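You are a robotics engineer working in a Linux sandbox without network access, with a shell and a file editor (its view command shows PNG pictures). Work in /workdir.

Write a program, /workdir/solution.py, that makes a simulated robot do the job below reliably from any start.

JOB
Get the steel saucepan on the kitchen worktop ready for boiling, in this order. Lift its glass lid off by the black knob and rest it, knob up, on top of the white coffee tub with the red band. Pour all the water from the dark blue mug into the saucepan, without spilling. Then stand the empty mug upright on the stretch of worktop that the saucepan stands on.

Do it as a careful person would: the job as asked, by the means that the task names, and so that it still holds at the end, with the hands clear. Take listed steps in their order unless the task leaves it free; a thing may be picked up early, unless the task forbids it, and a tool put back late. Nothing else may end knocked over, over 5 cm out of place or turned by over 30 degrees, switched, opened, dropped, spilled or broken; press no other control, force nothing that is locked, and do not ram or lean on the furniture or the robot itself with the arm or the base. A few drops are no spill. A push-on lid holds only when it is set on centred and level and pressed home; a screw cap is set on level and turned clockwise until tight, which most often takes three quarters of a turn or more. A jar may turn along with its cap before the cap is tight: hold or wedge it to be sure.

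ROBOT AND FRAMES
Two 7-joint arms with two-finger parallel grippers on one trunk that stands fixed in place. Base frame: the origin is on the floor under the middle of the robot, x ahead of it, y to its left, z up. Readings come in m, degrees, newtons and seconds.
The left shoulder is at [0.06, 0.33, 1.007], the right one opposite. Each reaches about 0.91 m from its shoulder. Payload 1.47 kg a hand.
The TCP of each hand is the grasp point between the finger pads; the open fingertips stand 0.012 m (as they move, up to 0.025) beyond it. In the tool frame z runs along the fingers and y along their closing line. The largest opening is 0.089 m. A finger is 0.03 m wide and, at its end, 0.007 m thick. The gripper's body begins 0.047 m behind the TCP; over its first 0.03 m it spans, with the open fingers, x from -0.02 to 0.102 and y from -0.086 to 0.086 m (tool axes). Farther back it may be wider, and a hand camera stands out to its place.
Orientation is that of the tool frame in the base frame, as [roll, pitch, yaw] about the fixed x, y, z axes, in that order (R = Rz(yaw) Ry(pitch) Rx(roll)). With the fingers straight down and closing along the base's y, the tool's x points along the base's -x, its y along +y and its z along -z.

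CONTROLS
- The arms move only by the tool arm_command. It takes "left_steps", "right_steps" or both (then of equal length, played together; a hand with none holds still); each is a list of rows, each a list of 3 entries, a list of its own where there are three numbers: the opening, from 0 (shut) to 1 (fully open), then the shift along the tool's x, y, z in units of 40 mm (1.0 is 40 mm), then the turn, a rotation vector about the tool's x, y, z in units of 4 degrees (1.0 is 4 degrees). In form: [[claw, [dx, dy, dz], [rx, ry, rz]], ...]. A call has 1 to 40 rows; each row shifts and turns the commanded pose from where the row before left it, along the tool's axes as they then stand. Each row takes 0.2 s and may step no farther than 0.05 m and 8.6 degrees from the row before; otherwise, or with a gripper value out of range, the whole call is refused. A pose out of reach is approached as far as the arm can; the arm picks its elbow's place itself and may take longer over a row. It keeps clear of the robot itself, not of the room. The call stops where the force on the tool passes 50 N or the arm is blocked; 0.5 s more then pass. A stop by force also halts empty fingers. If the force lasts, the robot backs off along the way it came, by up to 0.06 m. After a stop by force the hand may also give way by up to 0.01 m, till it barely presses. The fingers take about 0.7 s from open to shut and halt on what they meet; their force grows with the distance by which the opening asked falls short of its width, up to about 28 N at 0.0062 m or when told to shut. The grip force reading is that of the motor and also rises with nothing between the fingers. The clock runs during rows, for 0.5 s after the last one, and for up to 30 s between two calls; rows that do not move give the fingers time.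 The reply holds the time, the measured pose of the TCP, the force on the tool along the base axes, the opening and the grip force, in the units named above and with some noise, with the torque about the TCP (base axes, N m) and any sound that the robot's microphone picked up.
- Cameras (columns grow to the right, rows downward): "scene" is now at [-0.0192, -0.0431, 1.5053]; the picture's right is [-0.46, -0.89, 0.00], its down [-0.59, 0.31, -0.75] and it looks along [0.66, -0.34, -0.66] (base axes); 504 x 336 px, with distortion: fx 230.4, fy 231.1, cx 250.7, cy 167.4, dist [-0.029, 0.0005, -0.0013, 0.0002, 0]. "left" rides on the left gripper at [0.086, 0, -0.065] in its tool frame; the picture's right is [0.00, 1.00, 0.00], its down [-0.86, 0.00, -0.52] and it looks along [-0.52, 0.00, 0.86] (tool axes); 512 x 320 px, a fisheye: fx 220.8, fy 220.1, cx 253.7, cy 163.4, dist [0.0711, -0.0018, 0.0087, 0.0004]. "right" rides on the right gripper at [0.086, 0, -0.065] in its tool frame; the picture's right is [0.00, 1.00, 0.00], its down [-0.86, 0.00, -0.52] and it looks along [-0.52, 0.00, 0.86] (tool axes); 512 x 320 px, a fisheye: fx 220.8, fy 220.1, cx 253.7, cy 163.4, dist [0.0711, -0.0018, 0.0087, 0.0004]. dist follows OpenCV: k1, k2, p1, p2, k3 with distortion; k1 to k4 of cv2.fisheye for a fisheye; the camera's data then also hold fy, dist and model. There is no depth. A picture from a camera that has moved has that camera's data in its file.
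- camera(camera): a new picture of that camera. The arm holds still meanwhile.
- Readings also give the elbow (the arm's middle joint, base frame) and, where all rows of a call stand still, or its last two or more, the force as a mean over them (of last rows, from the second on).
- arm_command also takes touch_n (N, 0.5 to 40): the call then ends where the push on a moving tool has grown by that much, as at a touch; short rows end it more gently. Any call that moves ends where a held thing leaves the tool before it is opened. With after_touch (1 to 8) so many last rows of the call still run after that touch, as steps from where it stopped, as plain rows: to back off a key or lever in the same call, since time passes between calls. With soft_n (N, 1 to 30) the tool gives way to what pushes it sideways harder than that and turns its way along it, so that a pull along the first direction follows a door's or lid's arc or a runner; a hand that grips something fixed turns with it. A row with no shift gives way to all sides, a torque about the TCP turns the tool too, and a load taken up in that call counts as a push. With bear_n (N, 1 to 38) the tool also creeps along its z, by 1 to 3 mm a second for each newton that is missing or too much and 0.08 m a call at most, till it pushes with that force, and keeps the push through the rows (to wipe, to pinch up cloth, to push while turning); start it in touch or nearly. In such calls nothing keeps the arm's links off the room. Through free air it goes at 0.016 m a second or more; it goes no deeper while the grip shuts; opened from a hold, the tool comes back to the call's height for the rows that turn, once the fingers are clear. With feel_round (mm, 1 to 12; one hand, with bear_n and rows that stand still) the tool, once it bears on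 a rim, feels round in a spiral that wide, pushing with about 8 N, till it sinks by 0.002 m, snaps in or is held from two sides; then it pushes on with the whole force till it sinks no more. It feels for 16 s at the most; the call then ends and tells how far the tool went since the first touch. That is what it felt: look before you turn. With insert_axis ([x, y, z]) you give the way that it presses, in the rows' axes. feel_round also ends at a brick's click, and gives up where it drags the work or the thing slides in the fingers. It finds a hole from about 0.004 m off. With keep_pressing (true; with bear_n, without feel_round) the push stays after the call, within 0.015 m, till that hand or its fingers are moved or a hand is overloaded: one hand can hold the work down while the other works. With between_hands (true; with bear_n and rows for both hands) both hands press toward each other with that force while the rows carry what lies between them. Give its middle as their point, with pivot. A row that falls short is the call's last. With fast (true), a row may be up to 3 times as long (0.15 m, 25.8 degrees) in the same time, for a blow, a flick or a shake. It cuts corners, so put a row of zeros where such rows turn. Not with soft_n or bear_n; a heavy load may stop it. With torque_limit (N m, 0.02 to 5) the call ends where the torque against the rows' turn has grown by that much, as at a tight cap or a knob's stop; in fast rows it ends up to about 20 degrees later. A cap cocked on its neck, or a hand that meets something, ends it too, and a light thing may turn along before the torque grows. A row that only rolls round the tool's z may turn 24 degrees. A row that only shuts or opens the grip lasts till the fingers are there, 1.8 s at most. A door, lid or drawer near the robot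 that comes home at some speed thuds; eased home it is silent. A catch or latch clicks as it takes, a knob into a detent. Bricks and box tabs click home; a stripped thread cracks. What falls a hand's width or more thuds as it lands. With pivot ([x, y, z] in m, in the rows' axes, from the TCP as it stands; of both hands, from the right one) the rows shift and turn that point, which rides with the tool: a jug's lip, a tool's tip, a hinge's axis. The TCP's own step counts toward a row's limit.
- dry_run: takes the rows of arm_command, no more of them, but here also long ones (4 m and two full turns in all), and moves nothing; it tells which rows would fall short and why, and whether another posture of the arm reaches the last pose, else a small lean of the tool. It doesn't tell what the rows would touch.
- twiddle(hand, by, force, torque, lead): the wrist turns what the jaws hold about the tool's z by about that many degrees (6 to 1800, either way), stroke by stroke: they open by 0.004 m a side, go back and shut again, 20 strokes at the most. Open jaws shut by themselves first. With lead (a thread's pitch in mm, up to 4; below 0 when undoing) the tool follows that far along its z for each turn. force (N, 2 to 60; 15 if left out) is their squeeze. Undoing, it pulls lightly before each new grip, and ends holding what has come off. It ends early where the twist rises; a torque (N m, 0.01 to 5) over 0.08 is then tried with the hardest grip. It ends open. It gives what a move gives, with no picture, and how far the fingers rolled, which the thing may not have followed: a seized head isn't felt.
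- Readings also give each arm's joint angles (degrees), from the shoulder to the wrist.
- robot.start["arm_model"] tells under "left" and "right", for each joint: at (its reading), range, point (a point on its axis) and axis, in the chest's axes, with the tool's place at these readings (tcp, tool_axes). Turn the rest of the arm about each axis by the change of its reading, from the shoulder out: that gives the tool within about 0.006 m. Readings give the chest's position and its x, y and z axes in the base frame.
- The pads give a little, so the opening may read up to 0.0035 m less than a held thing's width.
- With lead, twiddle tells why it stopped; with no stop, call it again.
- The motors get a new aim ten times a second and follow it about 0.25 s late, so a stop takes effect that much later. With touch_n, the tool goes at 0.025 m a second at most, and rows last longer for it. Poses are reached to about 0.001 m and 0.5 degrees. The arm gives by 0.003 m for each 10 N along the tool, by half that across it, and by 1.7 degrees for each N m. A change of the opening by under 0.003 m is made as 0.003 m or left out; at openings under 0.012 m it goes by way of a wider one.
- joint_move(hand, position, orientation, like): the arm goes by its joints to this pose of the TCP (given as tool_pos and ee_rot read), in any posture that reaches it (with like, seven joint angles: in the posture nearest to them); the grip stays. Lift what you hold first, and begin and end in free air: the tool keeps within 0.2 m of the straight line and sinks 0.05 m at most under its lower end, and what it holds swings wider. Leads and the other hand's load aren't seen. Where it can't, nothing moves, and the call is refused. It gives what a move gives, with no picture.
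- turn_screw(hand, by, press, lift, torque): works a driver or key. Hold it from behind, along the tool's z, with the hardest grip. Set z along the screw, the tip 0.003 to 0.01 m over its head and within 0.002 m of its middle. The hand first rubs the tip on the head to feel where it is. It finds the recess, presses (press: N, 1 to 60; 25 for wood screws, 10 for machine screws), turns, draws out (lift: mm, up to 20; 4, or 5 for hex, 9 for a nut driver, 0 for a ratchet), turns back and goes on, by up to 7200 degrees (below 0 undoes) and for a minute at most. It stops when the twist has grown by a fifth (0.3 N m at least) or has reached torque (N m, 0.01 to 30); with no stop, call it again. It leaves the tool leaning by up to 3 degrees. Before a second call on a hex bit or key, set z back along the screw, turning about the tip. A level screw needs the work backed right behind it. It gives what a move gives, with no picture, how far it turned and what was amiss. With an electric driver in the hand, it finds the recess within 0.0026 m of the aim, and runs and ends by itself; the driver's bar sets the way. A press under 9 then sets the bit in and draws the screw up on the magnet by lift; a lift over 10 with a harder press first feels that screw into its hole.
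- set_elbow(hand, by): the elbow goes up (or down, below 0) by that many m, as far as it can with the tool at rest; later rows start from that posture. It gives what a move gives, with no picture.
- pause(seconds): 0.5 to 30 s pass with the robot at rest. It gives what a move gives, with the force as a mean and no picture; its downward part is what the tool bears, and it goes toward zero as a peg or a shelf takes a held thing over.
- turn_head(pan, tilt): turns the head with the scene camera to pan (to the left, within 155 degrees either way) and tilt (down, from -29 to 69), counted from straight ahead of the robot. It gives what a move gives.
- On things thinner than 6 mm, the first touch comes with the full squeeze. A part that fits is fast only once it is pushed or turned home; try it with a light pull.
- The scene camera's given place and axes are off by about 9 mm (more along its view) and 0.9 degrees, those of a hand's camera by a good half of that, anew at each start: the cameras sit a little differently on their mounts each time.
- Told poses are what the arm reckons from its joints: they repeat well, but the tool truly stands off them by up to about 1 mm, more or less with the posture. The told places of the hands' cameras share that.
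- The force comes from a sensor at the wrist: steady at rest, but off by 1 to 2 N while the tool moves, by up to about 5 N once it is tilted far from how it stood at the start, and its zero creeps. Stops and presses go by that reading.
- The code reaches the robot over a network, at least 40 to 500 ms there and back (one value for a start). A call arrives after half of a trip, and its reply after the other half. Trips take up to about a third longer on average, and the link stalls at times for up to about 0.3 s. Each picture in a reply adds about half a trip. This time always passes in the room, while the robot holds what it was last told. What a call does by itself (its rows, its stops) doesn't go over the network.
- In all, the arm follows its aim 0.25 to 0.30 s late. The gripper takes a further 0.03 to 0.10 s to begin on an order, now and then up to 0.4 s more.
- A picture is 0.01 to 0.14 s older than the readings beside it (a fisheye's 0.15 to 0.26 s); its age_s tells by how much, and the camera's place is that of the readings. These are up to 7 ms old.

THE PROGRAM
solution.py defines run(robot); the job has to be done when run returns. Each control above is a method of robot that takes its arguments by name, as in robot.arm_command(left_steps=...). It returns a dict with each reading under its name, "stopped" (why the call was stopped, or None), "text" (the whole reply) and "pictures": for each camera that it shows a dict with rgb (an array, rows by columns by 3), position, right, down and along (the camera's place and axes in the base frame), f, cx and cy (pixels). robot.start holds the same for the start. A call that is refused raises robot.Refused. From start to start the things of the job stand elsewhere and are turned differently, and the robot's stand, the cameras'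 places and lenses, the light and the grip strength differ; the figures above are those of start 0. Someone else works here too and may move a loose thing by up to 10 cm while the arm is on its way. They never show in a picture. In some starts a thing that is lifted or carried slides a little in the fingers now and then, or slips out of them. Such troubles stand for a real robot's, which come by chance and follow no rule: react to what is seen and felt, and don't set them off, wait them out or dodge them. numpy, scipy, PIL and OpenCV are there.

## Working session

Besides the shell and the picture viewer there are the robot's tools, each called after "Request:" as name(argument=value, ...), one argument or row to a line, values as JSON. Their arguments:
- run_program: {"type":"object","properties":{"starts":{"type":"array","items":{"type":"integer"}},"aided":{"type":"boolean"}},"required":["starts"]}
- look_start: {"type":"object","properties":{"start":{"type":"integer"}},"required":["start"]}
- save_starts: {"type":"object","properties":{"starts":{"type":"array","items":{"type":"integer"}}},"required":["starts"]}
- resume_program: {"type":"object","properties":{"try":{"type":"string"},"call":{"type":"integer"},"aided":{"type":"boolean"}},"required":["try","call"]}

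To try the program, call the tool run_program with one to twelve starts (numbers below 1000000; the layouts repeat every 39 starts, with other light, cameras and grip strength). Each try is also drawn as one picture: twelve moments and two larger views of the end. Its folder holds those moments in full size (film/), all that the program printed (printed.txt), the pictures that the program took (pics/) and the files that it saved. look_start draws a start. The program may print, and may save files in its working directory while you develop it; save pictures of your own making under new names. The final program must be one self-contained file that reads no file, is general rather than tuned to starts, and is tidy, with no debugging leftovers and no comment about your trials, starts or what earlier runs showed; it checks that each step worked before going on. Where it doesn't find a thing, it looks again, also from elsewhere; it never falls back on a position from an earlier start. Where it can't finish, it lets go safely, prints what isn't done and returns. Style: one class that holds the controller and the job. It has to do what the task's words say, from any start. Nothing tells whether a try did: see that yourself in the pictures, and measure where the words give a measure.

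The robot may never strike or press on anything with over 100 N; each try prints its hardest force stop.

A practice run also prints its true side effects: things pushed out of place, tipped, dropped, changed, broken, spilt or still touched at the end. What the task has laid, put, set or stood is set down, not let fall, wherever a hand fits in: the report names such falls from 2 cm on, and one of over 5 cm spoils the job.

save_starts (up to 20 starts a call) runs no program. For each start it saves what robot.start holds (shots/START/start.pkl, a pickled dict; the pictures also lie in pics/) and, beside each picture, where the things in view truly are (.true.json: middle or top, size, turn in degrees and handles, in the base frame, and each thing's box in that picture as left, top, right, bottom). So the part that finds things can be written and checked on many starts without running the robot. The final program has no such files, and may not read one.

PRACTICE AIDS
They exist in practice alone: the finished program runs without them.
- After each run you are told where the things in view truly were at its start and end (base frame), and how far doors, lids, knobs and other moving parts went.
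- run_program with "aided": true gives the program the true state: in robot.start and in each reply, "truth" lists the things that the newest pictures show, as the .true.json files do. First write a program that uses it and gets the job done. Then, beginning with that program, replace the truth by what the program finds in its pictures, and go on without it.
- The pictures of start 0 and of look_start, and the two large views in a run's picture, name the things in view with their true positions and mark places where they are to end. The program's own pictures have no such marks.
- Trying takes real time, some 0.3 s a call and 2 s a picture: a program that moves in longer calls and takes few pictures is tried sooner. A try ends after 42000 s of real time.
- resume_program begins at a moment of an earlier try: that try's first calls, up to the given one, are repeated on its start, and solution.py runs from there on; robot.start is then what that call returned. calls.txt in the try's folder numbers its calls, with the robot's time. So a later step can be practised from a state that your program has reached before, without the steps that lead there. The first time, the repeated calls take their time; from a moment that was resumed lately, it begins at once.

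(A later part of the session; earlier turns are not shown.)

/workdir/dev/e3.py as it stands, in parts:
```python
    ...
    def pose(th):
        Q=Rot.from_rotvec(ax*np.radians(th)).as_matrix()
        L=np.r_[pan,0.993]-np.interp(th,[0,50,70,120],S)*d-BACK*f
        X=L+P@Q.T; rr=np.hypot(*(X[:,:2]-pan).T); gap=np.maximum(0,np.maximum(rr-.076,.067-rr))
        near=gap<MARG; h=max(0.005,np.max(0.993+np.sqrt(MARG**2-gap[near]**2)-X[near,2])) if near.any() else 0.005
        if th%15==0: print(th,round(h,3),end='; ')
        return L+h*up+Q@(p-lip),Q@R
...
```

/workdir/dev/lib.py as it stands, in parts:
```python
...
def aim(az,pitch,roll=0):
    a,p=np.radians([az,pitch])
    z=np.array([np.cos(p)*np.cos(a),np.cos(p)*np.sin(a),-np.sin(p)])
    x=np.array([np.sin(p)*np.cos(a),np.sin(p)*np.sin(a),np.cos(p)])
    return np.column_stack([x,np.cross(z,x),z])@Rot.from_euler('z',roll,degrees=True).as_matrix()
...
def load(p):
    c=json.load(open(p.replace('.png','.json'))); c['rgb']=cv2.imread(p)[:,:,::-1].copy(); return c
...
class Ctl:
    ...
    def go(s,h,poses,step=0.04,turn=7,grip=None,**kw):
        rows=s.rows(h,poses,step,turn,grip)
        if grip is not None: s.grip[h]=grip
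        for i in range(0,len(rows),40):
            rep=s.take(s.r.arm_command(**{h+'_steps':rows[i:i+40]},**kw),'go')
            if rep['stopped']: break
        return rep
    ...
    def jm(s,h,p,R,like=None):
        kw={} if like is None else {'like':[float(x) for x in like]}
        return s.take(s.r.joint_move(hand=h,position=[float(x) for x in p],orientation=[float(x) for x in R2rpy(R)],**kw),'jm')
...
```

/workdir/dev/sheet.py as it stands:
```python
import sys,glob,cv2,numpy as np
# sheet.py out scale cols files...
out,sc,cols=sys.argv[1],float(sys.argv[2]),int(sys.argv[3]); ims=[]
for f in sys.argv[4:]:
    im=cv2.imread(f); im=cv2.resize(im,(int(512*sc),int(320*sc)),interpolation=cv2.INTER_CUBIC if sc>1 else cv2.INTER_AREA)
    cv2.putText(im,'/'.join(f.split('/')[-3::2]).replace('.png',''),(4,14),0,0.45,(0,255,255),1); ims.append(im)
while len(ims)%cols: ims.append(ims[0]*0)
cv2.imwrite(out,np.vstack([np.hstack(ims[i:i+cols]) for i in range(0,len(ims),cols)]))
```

View /workdir/dev/v.png

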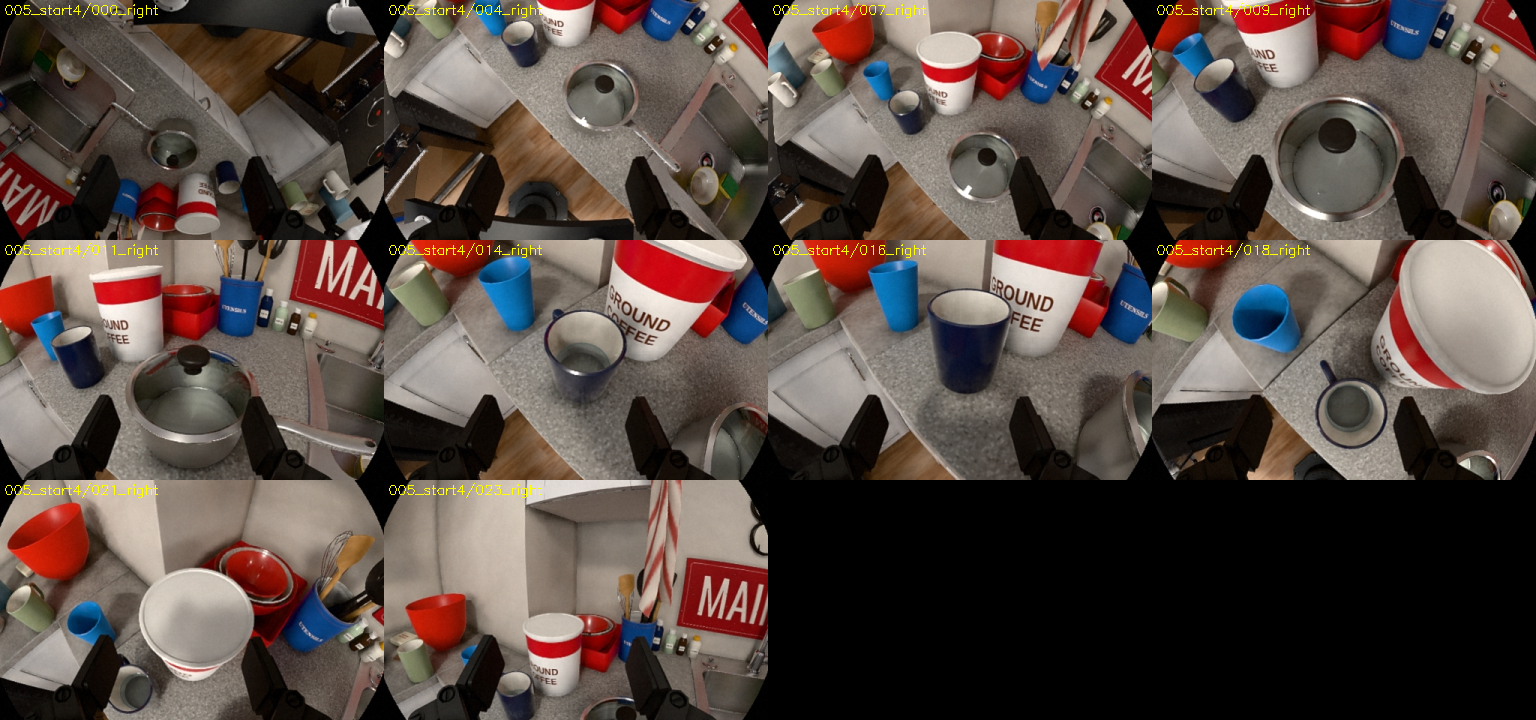

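```bash
cd /workdir; diff <(cat dev/lib.py dev/e3.py) solution.py; cat > dev/e4.py <<'EOF'
def run(robot):
    c=Ctl(robot); T={t['name']:t for t in reversed(robot.start['truth'])}
    m=[t for t in robot.start['truth'] if t['name']=='mug' and abs(t['size'][2]-0.098)<0.002][0]
    pan=np.array(T['saucepan lid']['centre'][:2]); hy=np.radians(m['yaw'])
    mug=np.array(m['centre'][:2])-0.0195*np.array([np.cos(hy),np.sin(hy)])
    H='right'; out=[]
    c.take=lambda rep,tag='':(c.last.update(rep),rep.get('stopped') and print(tag,rep['stopped']),rep)[2]
    def cam(tag):
        rep=robot.camera(camera=H); rep=dict(rep); rep['tag']=tag; out.append(rep); print(tag,rep['time_s'],[int(x) for x in rep['right_joint angles']],end=' | ')
    p,R=c.pose('left'); c.go('left',[((0.32,0.33,1.27),R)]); print(c.pose('left')[0],c.last['left_elbow'])
    c.jm(H,(0.36,-0.25,1.18),aim(0,45),like=[0,-50,5,140,0,40,0]); cam('s1')
    c.go(H,[((0.40,-0.36,1.20),aim(15,28))]); cam('s2')
    c.go(H,[((0.43,-0.22,1.20),aim(0,25))]); cam('s3')
    c.go(H,[((0.44,-0.06,1.20),aim(-25,30))]); cam('s4')
    R=aim(-15,55); f=aim(-15,0)[:,2]
    c.go(H,[(np.r_[mug,1.17]-0.06*f,R)]); cam('mug')
    R=aim(-10,32); k=np.r_[pan,1.0275]; g=k-0.014*R[:,2]+0.003*R[:,0]
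    c.go(H,[(g-0.12*R[:,2]+[0,0,0.05],R),(g-0.06*R[:,2],R)]); cam('knob')
    pickle.dump(out,open('data.pkl','wb'))
EOF
cat dev/lib.py dev/e4.py > solution.py; python - <<'EOF'
import json
for s in range(39):
    for c in ['scene','right','left']:
        for t in json.load(open(f'/workdir/shots/{s}/pics/000_{c}.true.json'))['things']:
            if t['name']=='mug' and abs(t['size'][2]-0.098)>0.002: print(s,c,t)
EOF
```

```text
102a103
> BETA=90;S=[.02,.015,.015,.015];BACK=0.0;MARG=.008;RATE=3
```

Request:
run_program(
  starts=[0,1,2,3,5,6,7,8,9,10,11,12],
  aided=true,
)

```text
start 0: the program crashed; ended at 7 s after 3 calls; force stops 0; side effects: none; picture: runs/009_start0/film.png
truly, at the start (base frame, m): saucepan lid middle [0.509, -0.311, 1.008], turned -135.0 degrees; coffee tub middle [0.753, -0.237, 1.004], turned -135.0 degrees; mug middle [0.632, -0.118, 0.959], turned 164.0 degrees; saucepan middle [0.459, -0.361, 0.951], turned -135.0 degrees; left kitchen worktop top [0.715, -0.371, 0.91], turned -135.0 degrees; striped dish towel middle [0.593, -0.397, 1.379], its own corners [[0.585, -0.381, 1.164], [0.586, -0.437, 1.18], [0.524, -0.379, 1.581], [0.644, -0.375, 1.492]], 14% lying open
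truly, at the end (base frame, m): saucepan lid middle [0.509, -0.311, 1.008], turned -135.0 degrees; coffee tub middle [0.753, -0.237, 1.004], turned -135.0 degrees; mug middle [0.632, -0.118, 0.959], turned 164.0 degrees; saucepan middle [0.459, -0.361, 0.951], turned -135.0 degrees; left kitchen worktop top [0.715, -0.371, 0.91], turned -135.0 degrees; striped dish towel middle [0.593, -0.397, 1.379], its own corners [[0.585, -0.381, 1.164], [0.586, -0.437, 1.18], [0.524, -0.379, 1.581], [0.644, -0.375, 1.492]], 14% lying open; lid middle [0.753, -0.237, 1.096], turned -135.0 degrees
[0.3212 0.3288 1.2702] [-0.01, 0.4068, 1.286]
Traceback (most recent call last):
  File "solution.py", line 113, in run
    c.jm(H,(0.36,-0.25,1.18),aim(0,45),like=[0,-50,5,140,0,40,0]); cam('s1')
                                                                   ~~~^^^^^^
  File "solution.py", line 111, in cam
    rep=robot.camera(camera=H); rep=dict(rep); rep['tag']=tag; out.append(rep); print(tag,rep['time_s'],[int(x) for x in rep['right_joint angles']],end=' | ')
                                                                                          ~~~^^^^^^^^^^
KeyError: 'time_s'

start 1: the program crashed; ended at 6 s after 3 calls; force stops 0; side effects: none; picture: runs/009_start1/film.png
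truly, at the start (base frame, m): saucepan lid middle [0.509, -0.382, 1.008], turned -135.0 degrees; coffee tub middle [0.753, -0.307, 1.004], turned -135.0 degrees; mug middle [0.614, -0.204, 0.959], turned -112.0 degrees; saucepan middle [0.459, -0.432, 0.951], turned -135.0 degrees; left kitchen worktop top [0.715, -0.442, 0.91], turned -135.0 degrees; striped dish towel middle [0.593, -0.467, 1.379], its own corners [[0.585, -0.451, 1.164], [0.586, -0.508, 1.18], [0.524, -0.45, 1.581], [0.644, -0.446, 1.492]], 14% lying open
truly, at the end (base frame, m): saucepan lid middle [0.509, -0.382, 1.008], turned -135.0 degrees; coffee tub middle [0.753, -0.307, 1.004], turned -135.0 degrees; mug middle [0.614, -0.204, 0.959], turned -112.0 degrees; saucepan middle [0.459, -0.432, 0.951], turned -135.0 degrees; left kitchen worktop top [0.715, -0.442, 0.91], turned -135.0 degrees; striped dish towel middle [0.593, -0.467, 1.379], its own corners [[0.585, -0.451, 1.164], [0.586, -0.508, 1.18], [0.524, -0.45, 1.581], [0.644, -0.446, 1.492]], 14% lying open; lid middle [0.753, -0.307, 1.096], turned -135.0 degrees
[0.3188 0.3297 1.2696] [-0.0129, 0.4069, 1.2851]
Traceback (most recent call last):
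  File "solution.py", line 113, in run
    c.jm(H,(0.36,-0.25,1.18),aim(0,45),like=[0,-50,5,140,0,40,0]); cam('s1')
                                                                   ~~~^^^^^^
  File "solution.py", line 111, in cam
    rep=robot.camera(camera=H); rep=dict(rep); rep['tag']=tag; out.append(rep); print(tag,rep['time_s'],[int(x) for x in rep['right_joint angles']],end=' | ')
                                                                                          ~~~^^^^^^^^^^
KeyError: 'time_s'

start 2: the program crashed; ended at 8 s after 3 calls; force stops 0; side effects: none; picture: runs/009_start2/film.png
truly, at the start (base frame, m): saucepan lid middle [0.509, -0.382, 1.008], turned -135.0 degrees; coffee tub middle [0.747, -0.275, 1.004], turned 47.0 degrees; mug middle [0.573, -0.224, 0.959], turned 146.0 degrees; saucepan middle [0.459, -0.432, 0.951], turned -135.0 degrees; left kitchen worktop top [0.715, -0.442, 0.91], turned -135.0 degrees
truly, at the end (base frame, m): saucepan lid middle [0.509, -0.382, 1.008], turned -135.0 degrees; coffee tub middle [0.747, -0.275, 1.004], turned 47.0 degrees; mug middle [0.573, -0.224, 0.959], turned 146.0 degrees; saucepan middle [0.459, -0.432, 0.951], turned -135.0 degrees; left kitchen worktop top [0.715, -0.442, 0.91], turned -135.0 degrees; striped dish towel middle [0.593, -0.467, 1.379], its own corners [[0.585, -0.451, 1.164], [0.586, -0.508, 1.18], [0.524, -0.45, 1.581], [0.644, -0.446, 1.492]], 14% lying open; lid middle [0.747, -0.275, 1.096], turned 47.0 degrees
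[0.321  0.3296 1.2699] [-0.0091, 0.4118, 1.2849]
Traceback (most recent call last):
  File "solution.py", line 113, in run
    c.jm(H,(0.36,-0.25,1.18),aim(0,45),like=[0,-50,5,140,0,40,0]); cam('s1')
                                                                   ~~~^^^^^^
  File "solution.py", line 111, in cam
    rep=robot.camera(camera=H); rep=dict(rep); rep['tag']=tag; out.append(rep); print(tag,rep['time_s'],[int(x) for x in rep['right_joint angles']],end=' | ')
                                                                                          ~~~^^^^^^^^^^
KeyError: 'time_s'

start 3: the program crashed; ended at 7 s after 3 calls; force stops 0; side effects: none; picture: runs/009_start3/film.png
truly, at the start (base frame, m): saucepan lid middle [0.509, -0.311, 1.008], turned -135.0 degrees; coffee tub middle [0.784, -0.212, 1.004], turned -127.0 degrees; mug middle [0.62, -0.089, 0.959], turned -43.0 degrees; saucepan middle [0.459, -0.361, 0.951], turned -135.0 degrees; left kitchen worktop top [0.715, -0.371, 0.91], turned -135.0 degrees; striped dish towel middle [0.593, -0.397, 1.379], its own corners [[0.585, -0.381, 1.164], [0.586, -0.437, 1.18], [0.524, -0.379, 1.581], [0.644, -0.375, 1.492]], 14% lying open
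truly, at the end (base frame, m): saucepan lid middle [0.509, -0.311, 1.008], turned -135.0 degrees; coffee tub middle [0.784, -0.212, 1.004], turned -127.0 degrees; mug middle [0.62, -0.089, 0.959], turned -43.0 degrees; saucepan middle [0.459, -0.361, 0.951], turned -135.0 degrees; left kitchen worktop top [0.715, -0.371, 0.91], turned -135.0 degrees; striped dish towel middle [0.593, -0.397, 1.379], its own corners [[0.585, -0.381, 1.164], [0.586, -0.437, 1.18], [0.524, -0.379, 1.581], [0.644, -0.375, 1.492]], 14% lying open; lid middle [0.784, -0.212, 1.096], turned -127.0 degrees
[0.3205 0.3304 1.2698] [-0.0082, 0.4153, 1.284]
Traceback (most recent call last):
  File "solution.py", line 113, in run
    c.jm(H,(0.36,-0.25,1.18),aim(0,45),like=[0,-50,5,140,0,40,0]); cam('s1')
                                                                   ~~~^^^^^^
  File "solution.py", line 111, in cam
    rep=robot.camera(camera=H); rep=dict(rep); rep['tag']=tag; out.append(rep); print(tag,rep['time_s'],[int(x) for x in rep['right_joint angles']],end=' | ')
                                                                                          ~~~^^^^^^^^^^
KeyError: 'time_s'

start 5: the program crashed; ended at 7 s after 3 calls; force stops 0; side effects: none; picture: runs/009_start5/film.png
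truly, at the start (base frame, m): saucepan lid middle [0.544, -0.276, 1.008], turned -135.0 degrees; coffee tub middle [0.788, -0.202, 1.004], turned -135.0 degrees; mug middle [0.688, -0.075, 0.959], turned -3.0 degrees; saucepan middle [0.494, -0.326, 0.951], turned -135.0 degrees; left kitchen worktop top [0.75, -0.336, 0.91], turned -135.0 degrees; striped dish towel middle [0.629, -0.361, 1.379], its own corners [[0.62, -0.345, 1.164], [0.622, -0.402, 1.18], [0.559, -0.344, 1.581], [0.679, -0.34, 1.492]], 14% lying open; lid middle [0.788, -0.202, 1.096], turned -135.0 degrees; plastic cup middle [0.813, 0.021, 0.965], turned -135.0 degrees
truly, at the end (base frame, m): saucepan lid middle [0.544, -0.276, 1.008], turned -135.0 degrees; coffee tub middle [0.788, -0.202, 1.004], turned -135.0 degrees; mug middle [0.688, -0.075, 0.959], turned -3.0 degrees; saucepan middle [0.494, -0.326, 0.951], turned -135.0 degrees; left kitchen worktop top [0.75, -0.336, 0.91], turned -135.0 degrees; striped dish towel middle [0.629, -0.361, 1.379], its own corners [[0.62, -0.345, 1.164], [0.622, -0.402, 1.18], [0.559, -0.344, 1.581], [0.679, -0.34, 1.492]], 14% lying open; lid middle [0.788, -0.202, 1.096], turned -135.0 degrees
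[0.3194 0.3292 1.2702] [-0.0241, 0.359, 1.2909]
Traceback (most recent call last):
  File "solution.py", line 113, in run
    c.jm(H,(0.36,-0.25,1.18),aim(0,45),like=[0,-50,5,140,0,40,0]); cam('s1')
                                                                   ~~~^^^^^^
  File "solution.py", line 111, in cam
    rep=robot.camera(camera=H); rep=dict(rep); rep['tag']=tag; out.append(rep); print(tag,rep['time_s'],[int(x) for x in rep['right_joint angles']],end=' | ')
                                                                                          ~~~^^^^^^^^^^
KeyError: 'time_s'

start 6: the program crashed; ended at 7 s after 3 calls; force stops 0; side effects: none; picture: runs/009_start6/film.png
truly, at the start (base frame, m): saucepan lid middle [0.544, -0.347, 1.008], turned -135.0 degrees; coffee tub middle [0.788, -0.272, 1.004], turned -135.0 degrees; mug middle [0.638, -0.193, 0.959], turned 63.0 degrees; saucepan middle [0.494, -0.397, 0.951], turned -135.0 degrees; left kitchen worktop top [0.75, -0.407, 0.91], turned -135.0 degrees; striped dish towel middle [0.629, -0.432, 1.379], its own corners [[0.62, -0.416, 1.164], [0.622, -0.473, 1.18], [0.559, -0.415, 1.581], [0.679, -0.41, 1.492]], 14% lying open
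truly, at the end (base frame, m): saucepan lid middle [0.544, -0.347, 1.008], turned -135.0 degrees; coffee tub middle [0.788, -0.272, 1.004], turned -135.0 degrees; mug middle [0.638, -0.193, 0.959], turned 63.0 degrees; saucepan middle [0.494, -0.397, 0.951], turned -135.0 degrees; left kitchen worktop top [0.75, -0.407, 0.91], turned -135.0 degrees; striped dish towel middle [0.629, -0.432, 1.379], its own corners [[0.62, -0.416, 1.164], [0.622, -0.473, 1.18], [0.559, -0.415, 1.581], [0.679, -0.41, 1.492]], 14% lying open; lid middle [0.788, -0.272, 1.096], turned -135.0 degrees
[0.321  0.3299 1.2703] [-0.0201, 0.377, 1.2899]
Traceback (most recent call last):
  File "solution.py", line 113, in run
    c.jm(H,(0.36,-0.25,1.18),aim(0,45),like=[0,-50,5,140,0,40,0]); cam('s1')
                                                                   ~~~^^^^^^
  File "solution.py", line 111, in cam
    rep=robot.camera(camera=H); rep=dict(rep); rep['tag']=tag; out.append(rep); print(tag,rep['time_s'],[int(x) for x in rep['right_joint angles']],end=' | ')
                                                                                          ~~~^^^^^^^^^^
KeyError: 'time_s'

start 7: the program crashed; ended at 7 s after 3 calls; force stops 0; side effects: none; picture: runs/009_start7/film.png
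truly, at the start (base frame, m): saucepan lid middle [0.509, -0.311, 1.008], turned -135.0 degrees; coffee tub middle [0.738, -0.221, 1.004], turned 143.0 degrees; mug middle [0.584, -0.143, 0.959], turned -110.0 degrees; saucepan middle [0.459, -0.361, 0.951], turned -135.0 degrees; left kitchen worktop top [0.715, -0.372, 0.91], turned -135.0 degrees; striped dish towel middle [0.593, -0.397, 1.379], its own corners [[0.585, -0.381, 1.164], [0.586, -0.437, 1.18], [0.524, -0.379, 1.581], [0.643, -0.375, 1.492]], 14% lying open
truly, at the end (base frame, m): saucepan lid middle [0.509, -0.311, 1.008], turned -135.0 degrees; coffee tub middle [0.738, -0.221, 1.004], turned 143.0 degrees; mug middle [0.584, -0.143, 0.959], turned -110.0 degrees; saucepan middle [0.459, -0.361, 0.951], turned -135.0 degrees; left kitchen worktop top [0.715, -0.372, 0.91], turned -135.0 degrees; striped dish towel middle [0.593, -0.397, 1.379], its own corners [[0.585, -0.381, 1.164], [0.586, -0.437, 1.18], [0.524, -0.379, 1.581], [0.643, -0.375, 1.492]], 14% lying open; lid middle [0.738, -0.221, 1.096], turned 143.0 degrees
[0.3196 0.3305 1.2691] [-0.0142, 0.4052, 1.286]
Traceback (most recent call last):
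  File "solution.py", line 113, in run
    c.jm(H,(0.36,-0.25,1.18),aim(0,45),like=[0,-50,5,140,0,40,0]); cam('s1')
                                                                   ~~~^^^^^^
  File "solution.py", line 111, in cam
    rep=robot.camera(camera=H); rep=dict(rep); rep['tag']=tag; out.append(rep); print(tag,rep['time_s'],[int(x) for x in rep['right_joint angles']],end=' | ')
                                                                                          ~~~^^^^^^^^^^
KeyError: 'time_s'

start 8: the program crashed; ended at 7 s after 3 calls; force stops 0; side effects: none; picture: runs/009_start8/film.png
truly, at the start (base frame, m): saucepan lid middle [0.509, -0.311, 1.008], turned -135.0 degrees; coffee tub middle [0.753, -0.237, 1.004], turned -135.0 degrees; mug middle [0.616, -0.113, 0.959], turned -174.0 degrees; saucepan middle [0.459, -0.361, 0.951], turned -135.0 degrees; left kitchen worktop top [0.715, -0.372, 0.91], turned -135.0 degrees; striped dish towel middle [0.593, -0.397, 1.379], its own corners [[0.585, -0.381, 1.164], [0.586, -0.437, 1.18], [0.524, -0.379, 1.581], [0.643, -0.375, 1.492]], 14% lying open
truly, at the end (base frame, m): saucepan lid middle [0.509, -0.311, 1.008], turned -135.0 degrees; coffee tub middle [0.753, -0.237, 1.004], turned -135.0 degrees; mug middle [0.616, -0.113, 0.959], turned -174.0 degrees; saucepan middle [0.459, -0.361, 0.951], turned -135.0 degrees; left kitchen worktop top [0.715, -0.372, 0.91], turned -135.0 degrees; striped dish towel middle [0.593, -0.397, 1.379], its own corners [[0.585, -0.381, 1.164], [0.586, -0.437, 1.18], [0.524, -0.379, 1.581], [0.643, -0.375, 1.492]], 14% lying open; lid middle [0.753, -0.237, 1.096], turned -135.0 degrees
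[0.3209 0.3291 1.2709] [-0.0051, 0.4169, 1.2839]
Traceback (most recent call last):
  File "solution.py", line 113, in run
    c.jm(H,(0.36,-0.25,1.18),aim(0,45),like=[0,-50,5,140,0,40,0]); cam('s1')
                                                                   ~~~^^^^^^
  File "solution.py", line 111, in cam
    rep=robot.camera(camera=H); rep=dict(rep); rep['tag']=tag; out.append(rep); print(tag,rep['time_s'],[int(x) for x in rep['right_joint angles']],end=' | ')
                                                                                          ~~~^^^^^^^^^^
KeyError: 'time_s'

start 9: the program crashed; ended at 7 s after 3 calls; force stops 0; side effects: none; picture: runs/009_start9/film.png
truly, at the start (base frame, m): saucepan lid middle [0.509, -0.311, 1.008], turned -135.0 degrees; coffee tub middle [0.753, -0.237, 1.004], turned -135.0 degrees; mug middle [0.645, -0.088, 0.959], turned -29.0 degrees; saucepan middle [0.459, -0.361, 0.951], turned -135.0 degrees; left kitchen worktop top [0.715, -0.372, 0.91], turned -135.0 degrees; striped dish towel middle [0.593, -0.397, 1.379], its own corners [[0.585, -0.381, 1.164], [0.586, -0.437, 1.18], [0.524, -0.379, 1.581], [0.643, -0.375, 1.492]], 14% lying open
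truly, at the end (base frame, m): saucepan lid middle [0.509, -0.311, 1.008], turned -135.0 degrees; coffee tub middle [0.753, -0.237, 1.004], turned -135.0 degrees; mug middle [0.645, -0.088, 0.959], turned -29.0 degrees; saucepan middle [0.459, -0.361, 0.951], turned -135.0 degrees; left kitchen worktop top [0.715, -0.372, 0.91], turned -135.0 degrees; striped dish towel middle [0.593, -0.397, 1.379], its own corners [[0.585, -0.381, 1.164], [0.586, -0.437, 1.18], [0.524, -0.379, 1.581], [0.643, -0.375, 1.492]], 14% lying open; lid middle [0.753, -0.237, 1.096], turned -135.0 degrees
[0.3206 0.3293 1.2704] [-0.015, 0.3919, 1.2879]
Traceback (most recent call last):
  File "solution.py", line 113, in run
    c.jm(H,(0.36,-0.25,1.18),aim(0,45),like=[0,-50,5,140,0,40,0]); cam('s1')
                                                                   ~~~^^^^^^
  File "solution.py", line 111, in cam
    rep=robot.camera(camera=H); rep=dict(rep); rep['tag']=tag; out.append(rep); print(tag,rep['time_s'],[int(x) for x in rep['right_joint angles']],end=' | ')
                                                                                          ~~~^^^^^^^^^^
KeyError: 'time_s'

start 10: the program crashed; ended at 6 s after 3 calls; force stops 0; side effects: none; picture: runs/009_start10/film.png
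truly, at the start (base frame, m): saucepan lid middle [0.509, -0.311, 1.008], turned -135.0 degrees; coffee tub middle [0.753, -0.237, 1.004], turned -135.0 degrees; mug middle [0.627, -0.116, 0.959], turned 55.0 degrees; saucepan middle [0.459, -0.361, 0.951], turned -135.0 degrees; left kitchen worktop top [0.715, -0.372, 0.91], turned -135.0 degrees; striped dish towel middle [0.593, -0.397, 1.379], its own corners [[0.585, -0.381, 1.164], [0.586, -0.437, 1.18], [0.524, -0.379, 1.581], [0.643, -0.375, 1.492]], 14% lying open
truly, at the end (base frame, m): saucepan lid middle [0.509, -0.311, 1.008], turned -135.0 degrees; coffee tub middle [0.753, -0.237, 1.004], turned -135.0 degrees; mug middle [0.627, -0.116, 0.959], turned 55.0 degrees; saucepan middle [0.459, -0.361, 0.951], turned -135.0 degrees; left kitchen worktop top [0.715, -0.372, 0.91], turned -135.0 degrees; striped dish towel middle [0.593, -0.397, 1.379], its own corners [[0.585, -0.381, 1.164], [0.586, -0.437, 1.18], [0.524, -0.379, 1.581], [0.643, -0.375, 1.492]], 14% lying open; lid middle [0.753, -0.237, 1.096], turned -135.0 degrees
[0.3196 0.3304 1.2693] [-0.0179, 0.389, 1.288]
Traceback (most recent call last):
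  File "solution.py", line 113, in run
    c.jm(H,(0.36,-0.25,1.18),aim(0,45),like=[0,-50,5,140,0,40,0]); cam('s1')
                                                                   ~~~^^^^^^
  File "solution.py", line 111, in cam
    rep=robot.camera(camera=H); rep=dict(rep); rep['tag']=tag; out.append(rep); print(tag,rep['time_s'],[int(x) for x in rep['right_joint angles']],end=' | ')
                                                                                          ~~~^^^^^^^^^^
KeyError: 'time_s'

start 11: the program crashed; ended at 7 s after 3 calls; force stops 0; side effects: none; picture: runs/009_start11/film.png
truly, at the start (base frame, m): saucepan lid middle [0.58, -0.311, 1.008], turned -135.0 degrees; coffee tub middle [0.844, -0.225, 1.004], turned 42.0 degrees; mug middle [0.681, -0.157, 0.959], turned 137.0 degrees; saucepan middle [0.53, -0.361, 0.951], turned -135.0 degrees; left kitchen worktop top [0.785, -0.371, 0.91], turned -135.0 degrees
truly, at the end (base frame, m): saucepan lid middle [0.58, -0.311, 1.008], turned -135.0 degrees; coffee tub middle [0.844, -0.225, 1.004], turned 42.0 degrees; mug middle [0.681, -0.157, 0.959], turned 137.0 degrees; saucepan middle [0.53, -0.361, 0.951], turned -135.0 degrees; left kitchen worktop top [0.785, -0.371, 0.91], turned -135.0 degrees; striped dish towel middle [0.664, -0.397, 1.379], its own corners [[0.655, -0.381, 1.164], [0.657, -0.437, 1.18], [0.595, -0.379, 1.581], [0.714, -0.375, 1.492]], 14% lying open
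[0.3197 0.3301 1.2692] [-0.0252, 0.3621, 1.2911]
Traceback (most recent call last):
  File "solution.py", line 113, in run
    c.jm(H,(0.36,-0.25,1.18),aim(0,45),like=[0,-50,5,140,0,40,0]); cam('s1')
                                                                   ~~~^^^^^^
  File "solution.py", line 111, in cam
    rep=robot.camera(camera=H); rep=dict(rep); rep['tag']=tag; out.append(rep); print(tag,rep['time_s'],[int(x) for x in rep['right_joint angles']],end=' | ')
                                                                                          ~~~^^^^^^^^^^
KeyError: 'time_s'

start 12: the program crashed; ended at 7 s after 3 calls; force stops 0; side effects: none; picture: runs/009_start12/film.png
truly, at the start (base frame, m): saucepan lid middle [0.544, -0.347, 1.008], turned -135.0 degrees; coffee tub middle [0.788, -0.272, 1.004], turned -135.0 degrees; mug middle [0.641, -0.154, 0.959], turned -53.0 degrees; saucepan middle [0.494, -0.397, 0.951], turned -135.0 degrees; left kitchen worktop top [0.75, -0.407, 0.91], turned -135.0 degrees; striped dish towel middle [0.629, -0.432, 1.379], its own corners [[0.62, -0.416, 1.164], [0.622, -0.473, 1.18], [0.559, -0.415, 1.581], [0.679, -0.41, 1.492]], 14% lying open
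truly, at the end (base frame, m): saucepan lid middle [0.544, -0.347, 1.008], turned -135.0 degrees; coffee tub middle [0.788, -0.272, 1.004], turned -135.0 degrees; mug middle [0.641, -0.154, 0.959], turned -53.0 degrees; saucepan middle [0.494, -0.397, 0.951], turned -135.0 degrees; left kitchen worktop top [0.75, -0.407, 0.91], turned -135.0 degrees; striped dish towel middle [0.629, -0.432, 1.379], its own corners [[0.62, -0.416, 1.164], [0.622, -0.473, 1.18], [0.559, -0.415, 1.581], [0.679, -0.41, 1.492]], 14% lying open; lid middle [0.788, -0.272, 1.096], turned -135.0 degrees
[0.3197 0.331  1.2695] [-0.0249, 0.3611, 1.291]
Traceback (most recent call last):
  File "solution.py", line 113, in run
    c.jm(H,(0.36,-0.25,1.18),aim(0,45),like=[0,-50,5,140,0,40,0]); cam('s1')
                                                                   ~~~^^^^^^
  File "solution.py", line 111, in cam
    rep=robot.camera(camera=H); rep=dict(rep); rep['tag']=tag; out.append(rep); print(tag,rep['time_s'],[int(x) for x in rep['right_joint angles']],end=' | ')
                                                                                          ~~~^^^^^^^^^^
KeyError: 'time_s'
```

```bash
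cd /workdir; rm -rf runs/009_*; sed -i "s/rep\['tag'\]=tag; out.append(rep); print(tag,rep\['time_s'\],\[int(x) for x in rep\['right_joint angles'\]\],end=' | ')/rep['tag']=tag; rep['last']={k:v for k,v in c.last.items() if k!='pictures'}; out.append(rep)/; s/; print(c.pose('left')\[0\],c.last\['left_elbow'\])//" dev/e4.py; cat dev/lib.py dev/e4.py > solution.py; tail -20 solution.py
```

```text
    def cam(s,c): return s.take(s.r.camera(camera=c),'cam '+c)['pictures'][c]
def run(robot):
    c=Ctl(robot); T={t['name']:t for t in reversed(robot.start['truth'])}
    m=[t for t in robot.start['truth'] if t['name']=='mug' and abs(t['size'][2]-0.098)<0.002][0]
    pan=np.array(T['saucepan lid']['centre'][:2]); hy=np.radians(m['yaw'])
    mug=np.array(m['centre'][:2])-0.0195*np.array([np.cos(hy),np.sin(hy)])
    H='right'; out=[]
    c.take=lambda rep,tag='':(c.last.update(rep),rep.get('stopped') and print(tag,rep['stopped']),rep)[2]
    def cam(tag):
        rep=robot.camera(camera=H); rep=dict(rep); rep['tag']=tag; rep['last']={k:v for k,v in c.last.items() if k!='pictures'}; out.append(rep)
    p,R=c.pose('left'); c.go('left',[((0.32,0.33,1.27),R)])
    c.jm(H,(0.36,-0.25,1.18),aim(0,45),like=[0,-50,5,140,0,40,0]); cam('s1')
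    c.go(H,[((0.40,-0.36,1.20),aim(15,28))]); cam('s2')
    c.go(H,[((0.43,-0.22,1.20),aim(0,25))]); cam('s3')
    c.go(H,[((0.44,-0.06,1.20),aim(-25,30))]); cam('s4')
    R=aim(-15,55); f=aim(-15,0)[:,2]
    c.go(H,[(np.r_[mug,1.17]-0.06*f,R)]); cam('mug')
    R=aim(-10,32); k=np.r_[pan,1.0275]; g=k-0.014*R[:,2]+0.003*R[:,0]
    c.go(H,[(g-0.12*R[:,2]+[0,0,0.05],R),(g-0.06*R[:,2],R)]); cam('knob')
    pickle.dump(out,open('data.pkl','wb'))
```

Request:
run_program(
  starts=[1],
  aided=true,
)

```text
start 1: the program ran to its end; ended at 18 s after 13 calls; force stops 0; side effects: none; picture: runs/010_start1/film.png
truly, at the start (base frame, m): saucepan lid middle [0.509, -0.382, 1.008], turned -135.0 degrees; coffee tub middle [0.753, -0.307, 1.004], turned -135.0 degrees; mug middle [0.614, -0.204, 0.959], turned -112.0 degrees; saucepan middle [0.459, -0.432, 0.951], turned -135.0 degrees; left kitchen worktop top [0.715, -0.442, 0.91], turned -135.0 degrees; striped dish towel middle [0.593, -0.467, 1.379], its own corners [[0.585, -0.451, 1.164], [0.586, -0.508, 1.18], [0.524, -0.45, 1.581], [0.644, -0.446, 1.492]], 14% lying open
truly, at the end (base frame, m): saucepan lid middle [0.509, -0.382, 1.008], turned -135.0 degrees; coffee tub middle [0.753, -0.307, 1.004], turned -135.0 degrees; mug middle [0.614, -0.204, 0.959], turned -112.0 degrees; saucepan middle [0.459, -0.432, 0.951], turned -135.0 degrees; left kitchen worktop top [0.715, -0.442, 0.91], turned -135.0 degrees; lid middle [0.753, -0.307, 1.096], turned -135.0 degrees; striped dish towel middle [0.593, -0.467, 1.379], its own corners [[0.585, -0.451, 1.164], [0.586, -0.508, 1.18], [0.524, -0.45, 1.581], [0.644, -0.446, 1.492]], 14% lying open; slotted spoon middle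 [0.752, -0.58, 1.081], turned 150.0 degrees; wooden spatula middle [0.802, -0.559, 1.068], turned 90.0 degrees; wooden spoon middle [0.763, -0.641, 1.068], turned -136.0 degrees; utensil crock middle [0.797, -0.607, 0.99], turned -135.0 degrees; whisk middle [0.824, -0.584, 1.064], turned 71.0 degrees; plastic cup middle [0.778, -0.085, 0.965], turned -135.0 degrees
```

```bash
cd /workdir; ls runs/010_start1 runs/010_start1/pics; python dev/sheet.py dev/v.png 1 3 $(ls runs/010_start1/pics/*right.png | tail -6); python - <<'EOF'
import pickle,glob
f=glob.glob('/workdir/runs/010_start1/**/data.pkl',recursive=True); print(f)
d=pickle.load(open(f[0],'rb'))
for r in d: print(r['tag'],list(r.keys()),[int(x) for x in r['last']['right_joint angles']],[t['name'] for t in r.get('truth',[])][:4])
EOF
```

```text
runs/010_start1:
calls.txt
data.pkl
film
film.png
pics
printed.txt
solution.py

runs/010_start1/pics:
000_left.json
000_left.png
000_right.json
000_right.png
000_scene.json
000_scene.png
004_right.json
004_right.png
006_right.json
006_right.png
008_right.json
008_right.png
011_right.json
011_right.png
013_right.json
013_right.png
016_right.json
016_right.png
['/workdir/runs/010_start1/data.pkl']
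s1 ['stopped', 'text', 'taken', 'truth', 'pictures', 'tag', 'last'] [6, -65, 9, 146, -1, 54, 14] ['saucepan lid', 'coffee tub', 'mug', 'saucepan']
s2 ['stopped', 'text', 'taken', 'truth', 'pictures', 'tag', 'last'] [15, -70, -21, 154, -6, 33, -15] ['saucepan lid', 'coffee tub', 'mug', 'saucepan']
s3 ['stopped', 'text', 'taken', 'truth', 'pictures', 'tag', 'last'] [0, -59, 18, 153, -3, 20, 21] ['saucepan lid', 'coffee tub', 'mug', 'saucepan']
s4 ['stopped', 'text', 'taken', 'truth', 'pictures', 'tag', 'last'] [-32, -53, 59, 117, -2, 54, 56] ['saucepan lid', 'coffee tub', 'mug', 'saucepan']
mug ['stopped', 'text', 'taken', 'truth', 'pictures', 'tag', 'last'] [-37, -20, 52, 108, -2, 53, 33] ['saucepan lid', 'coffee tub', 'mug', 'saucepan']
knob ['stopped', 'text', 'taken', 'truth', 'pictures', 'tag', 'last'] [-11, -51, 9, 169, 8, 4, 0] ['saucepan lid', 'coffee tub', 'mug', 'saucepan']
```

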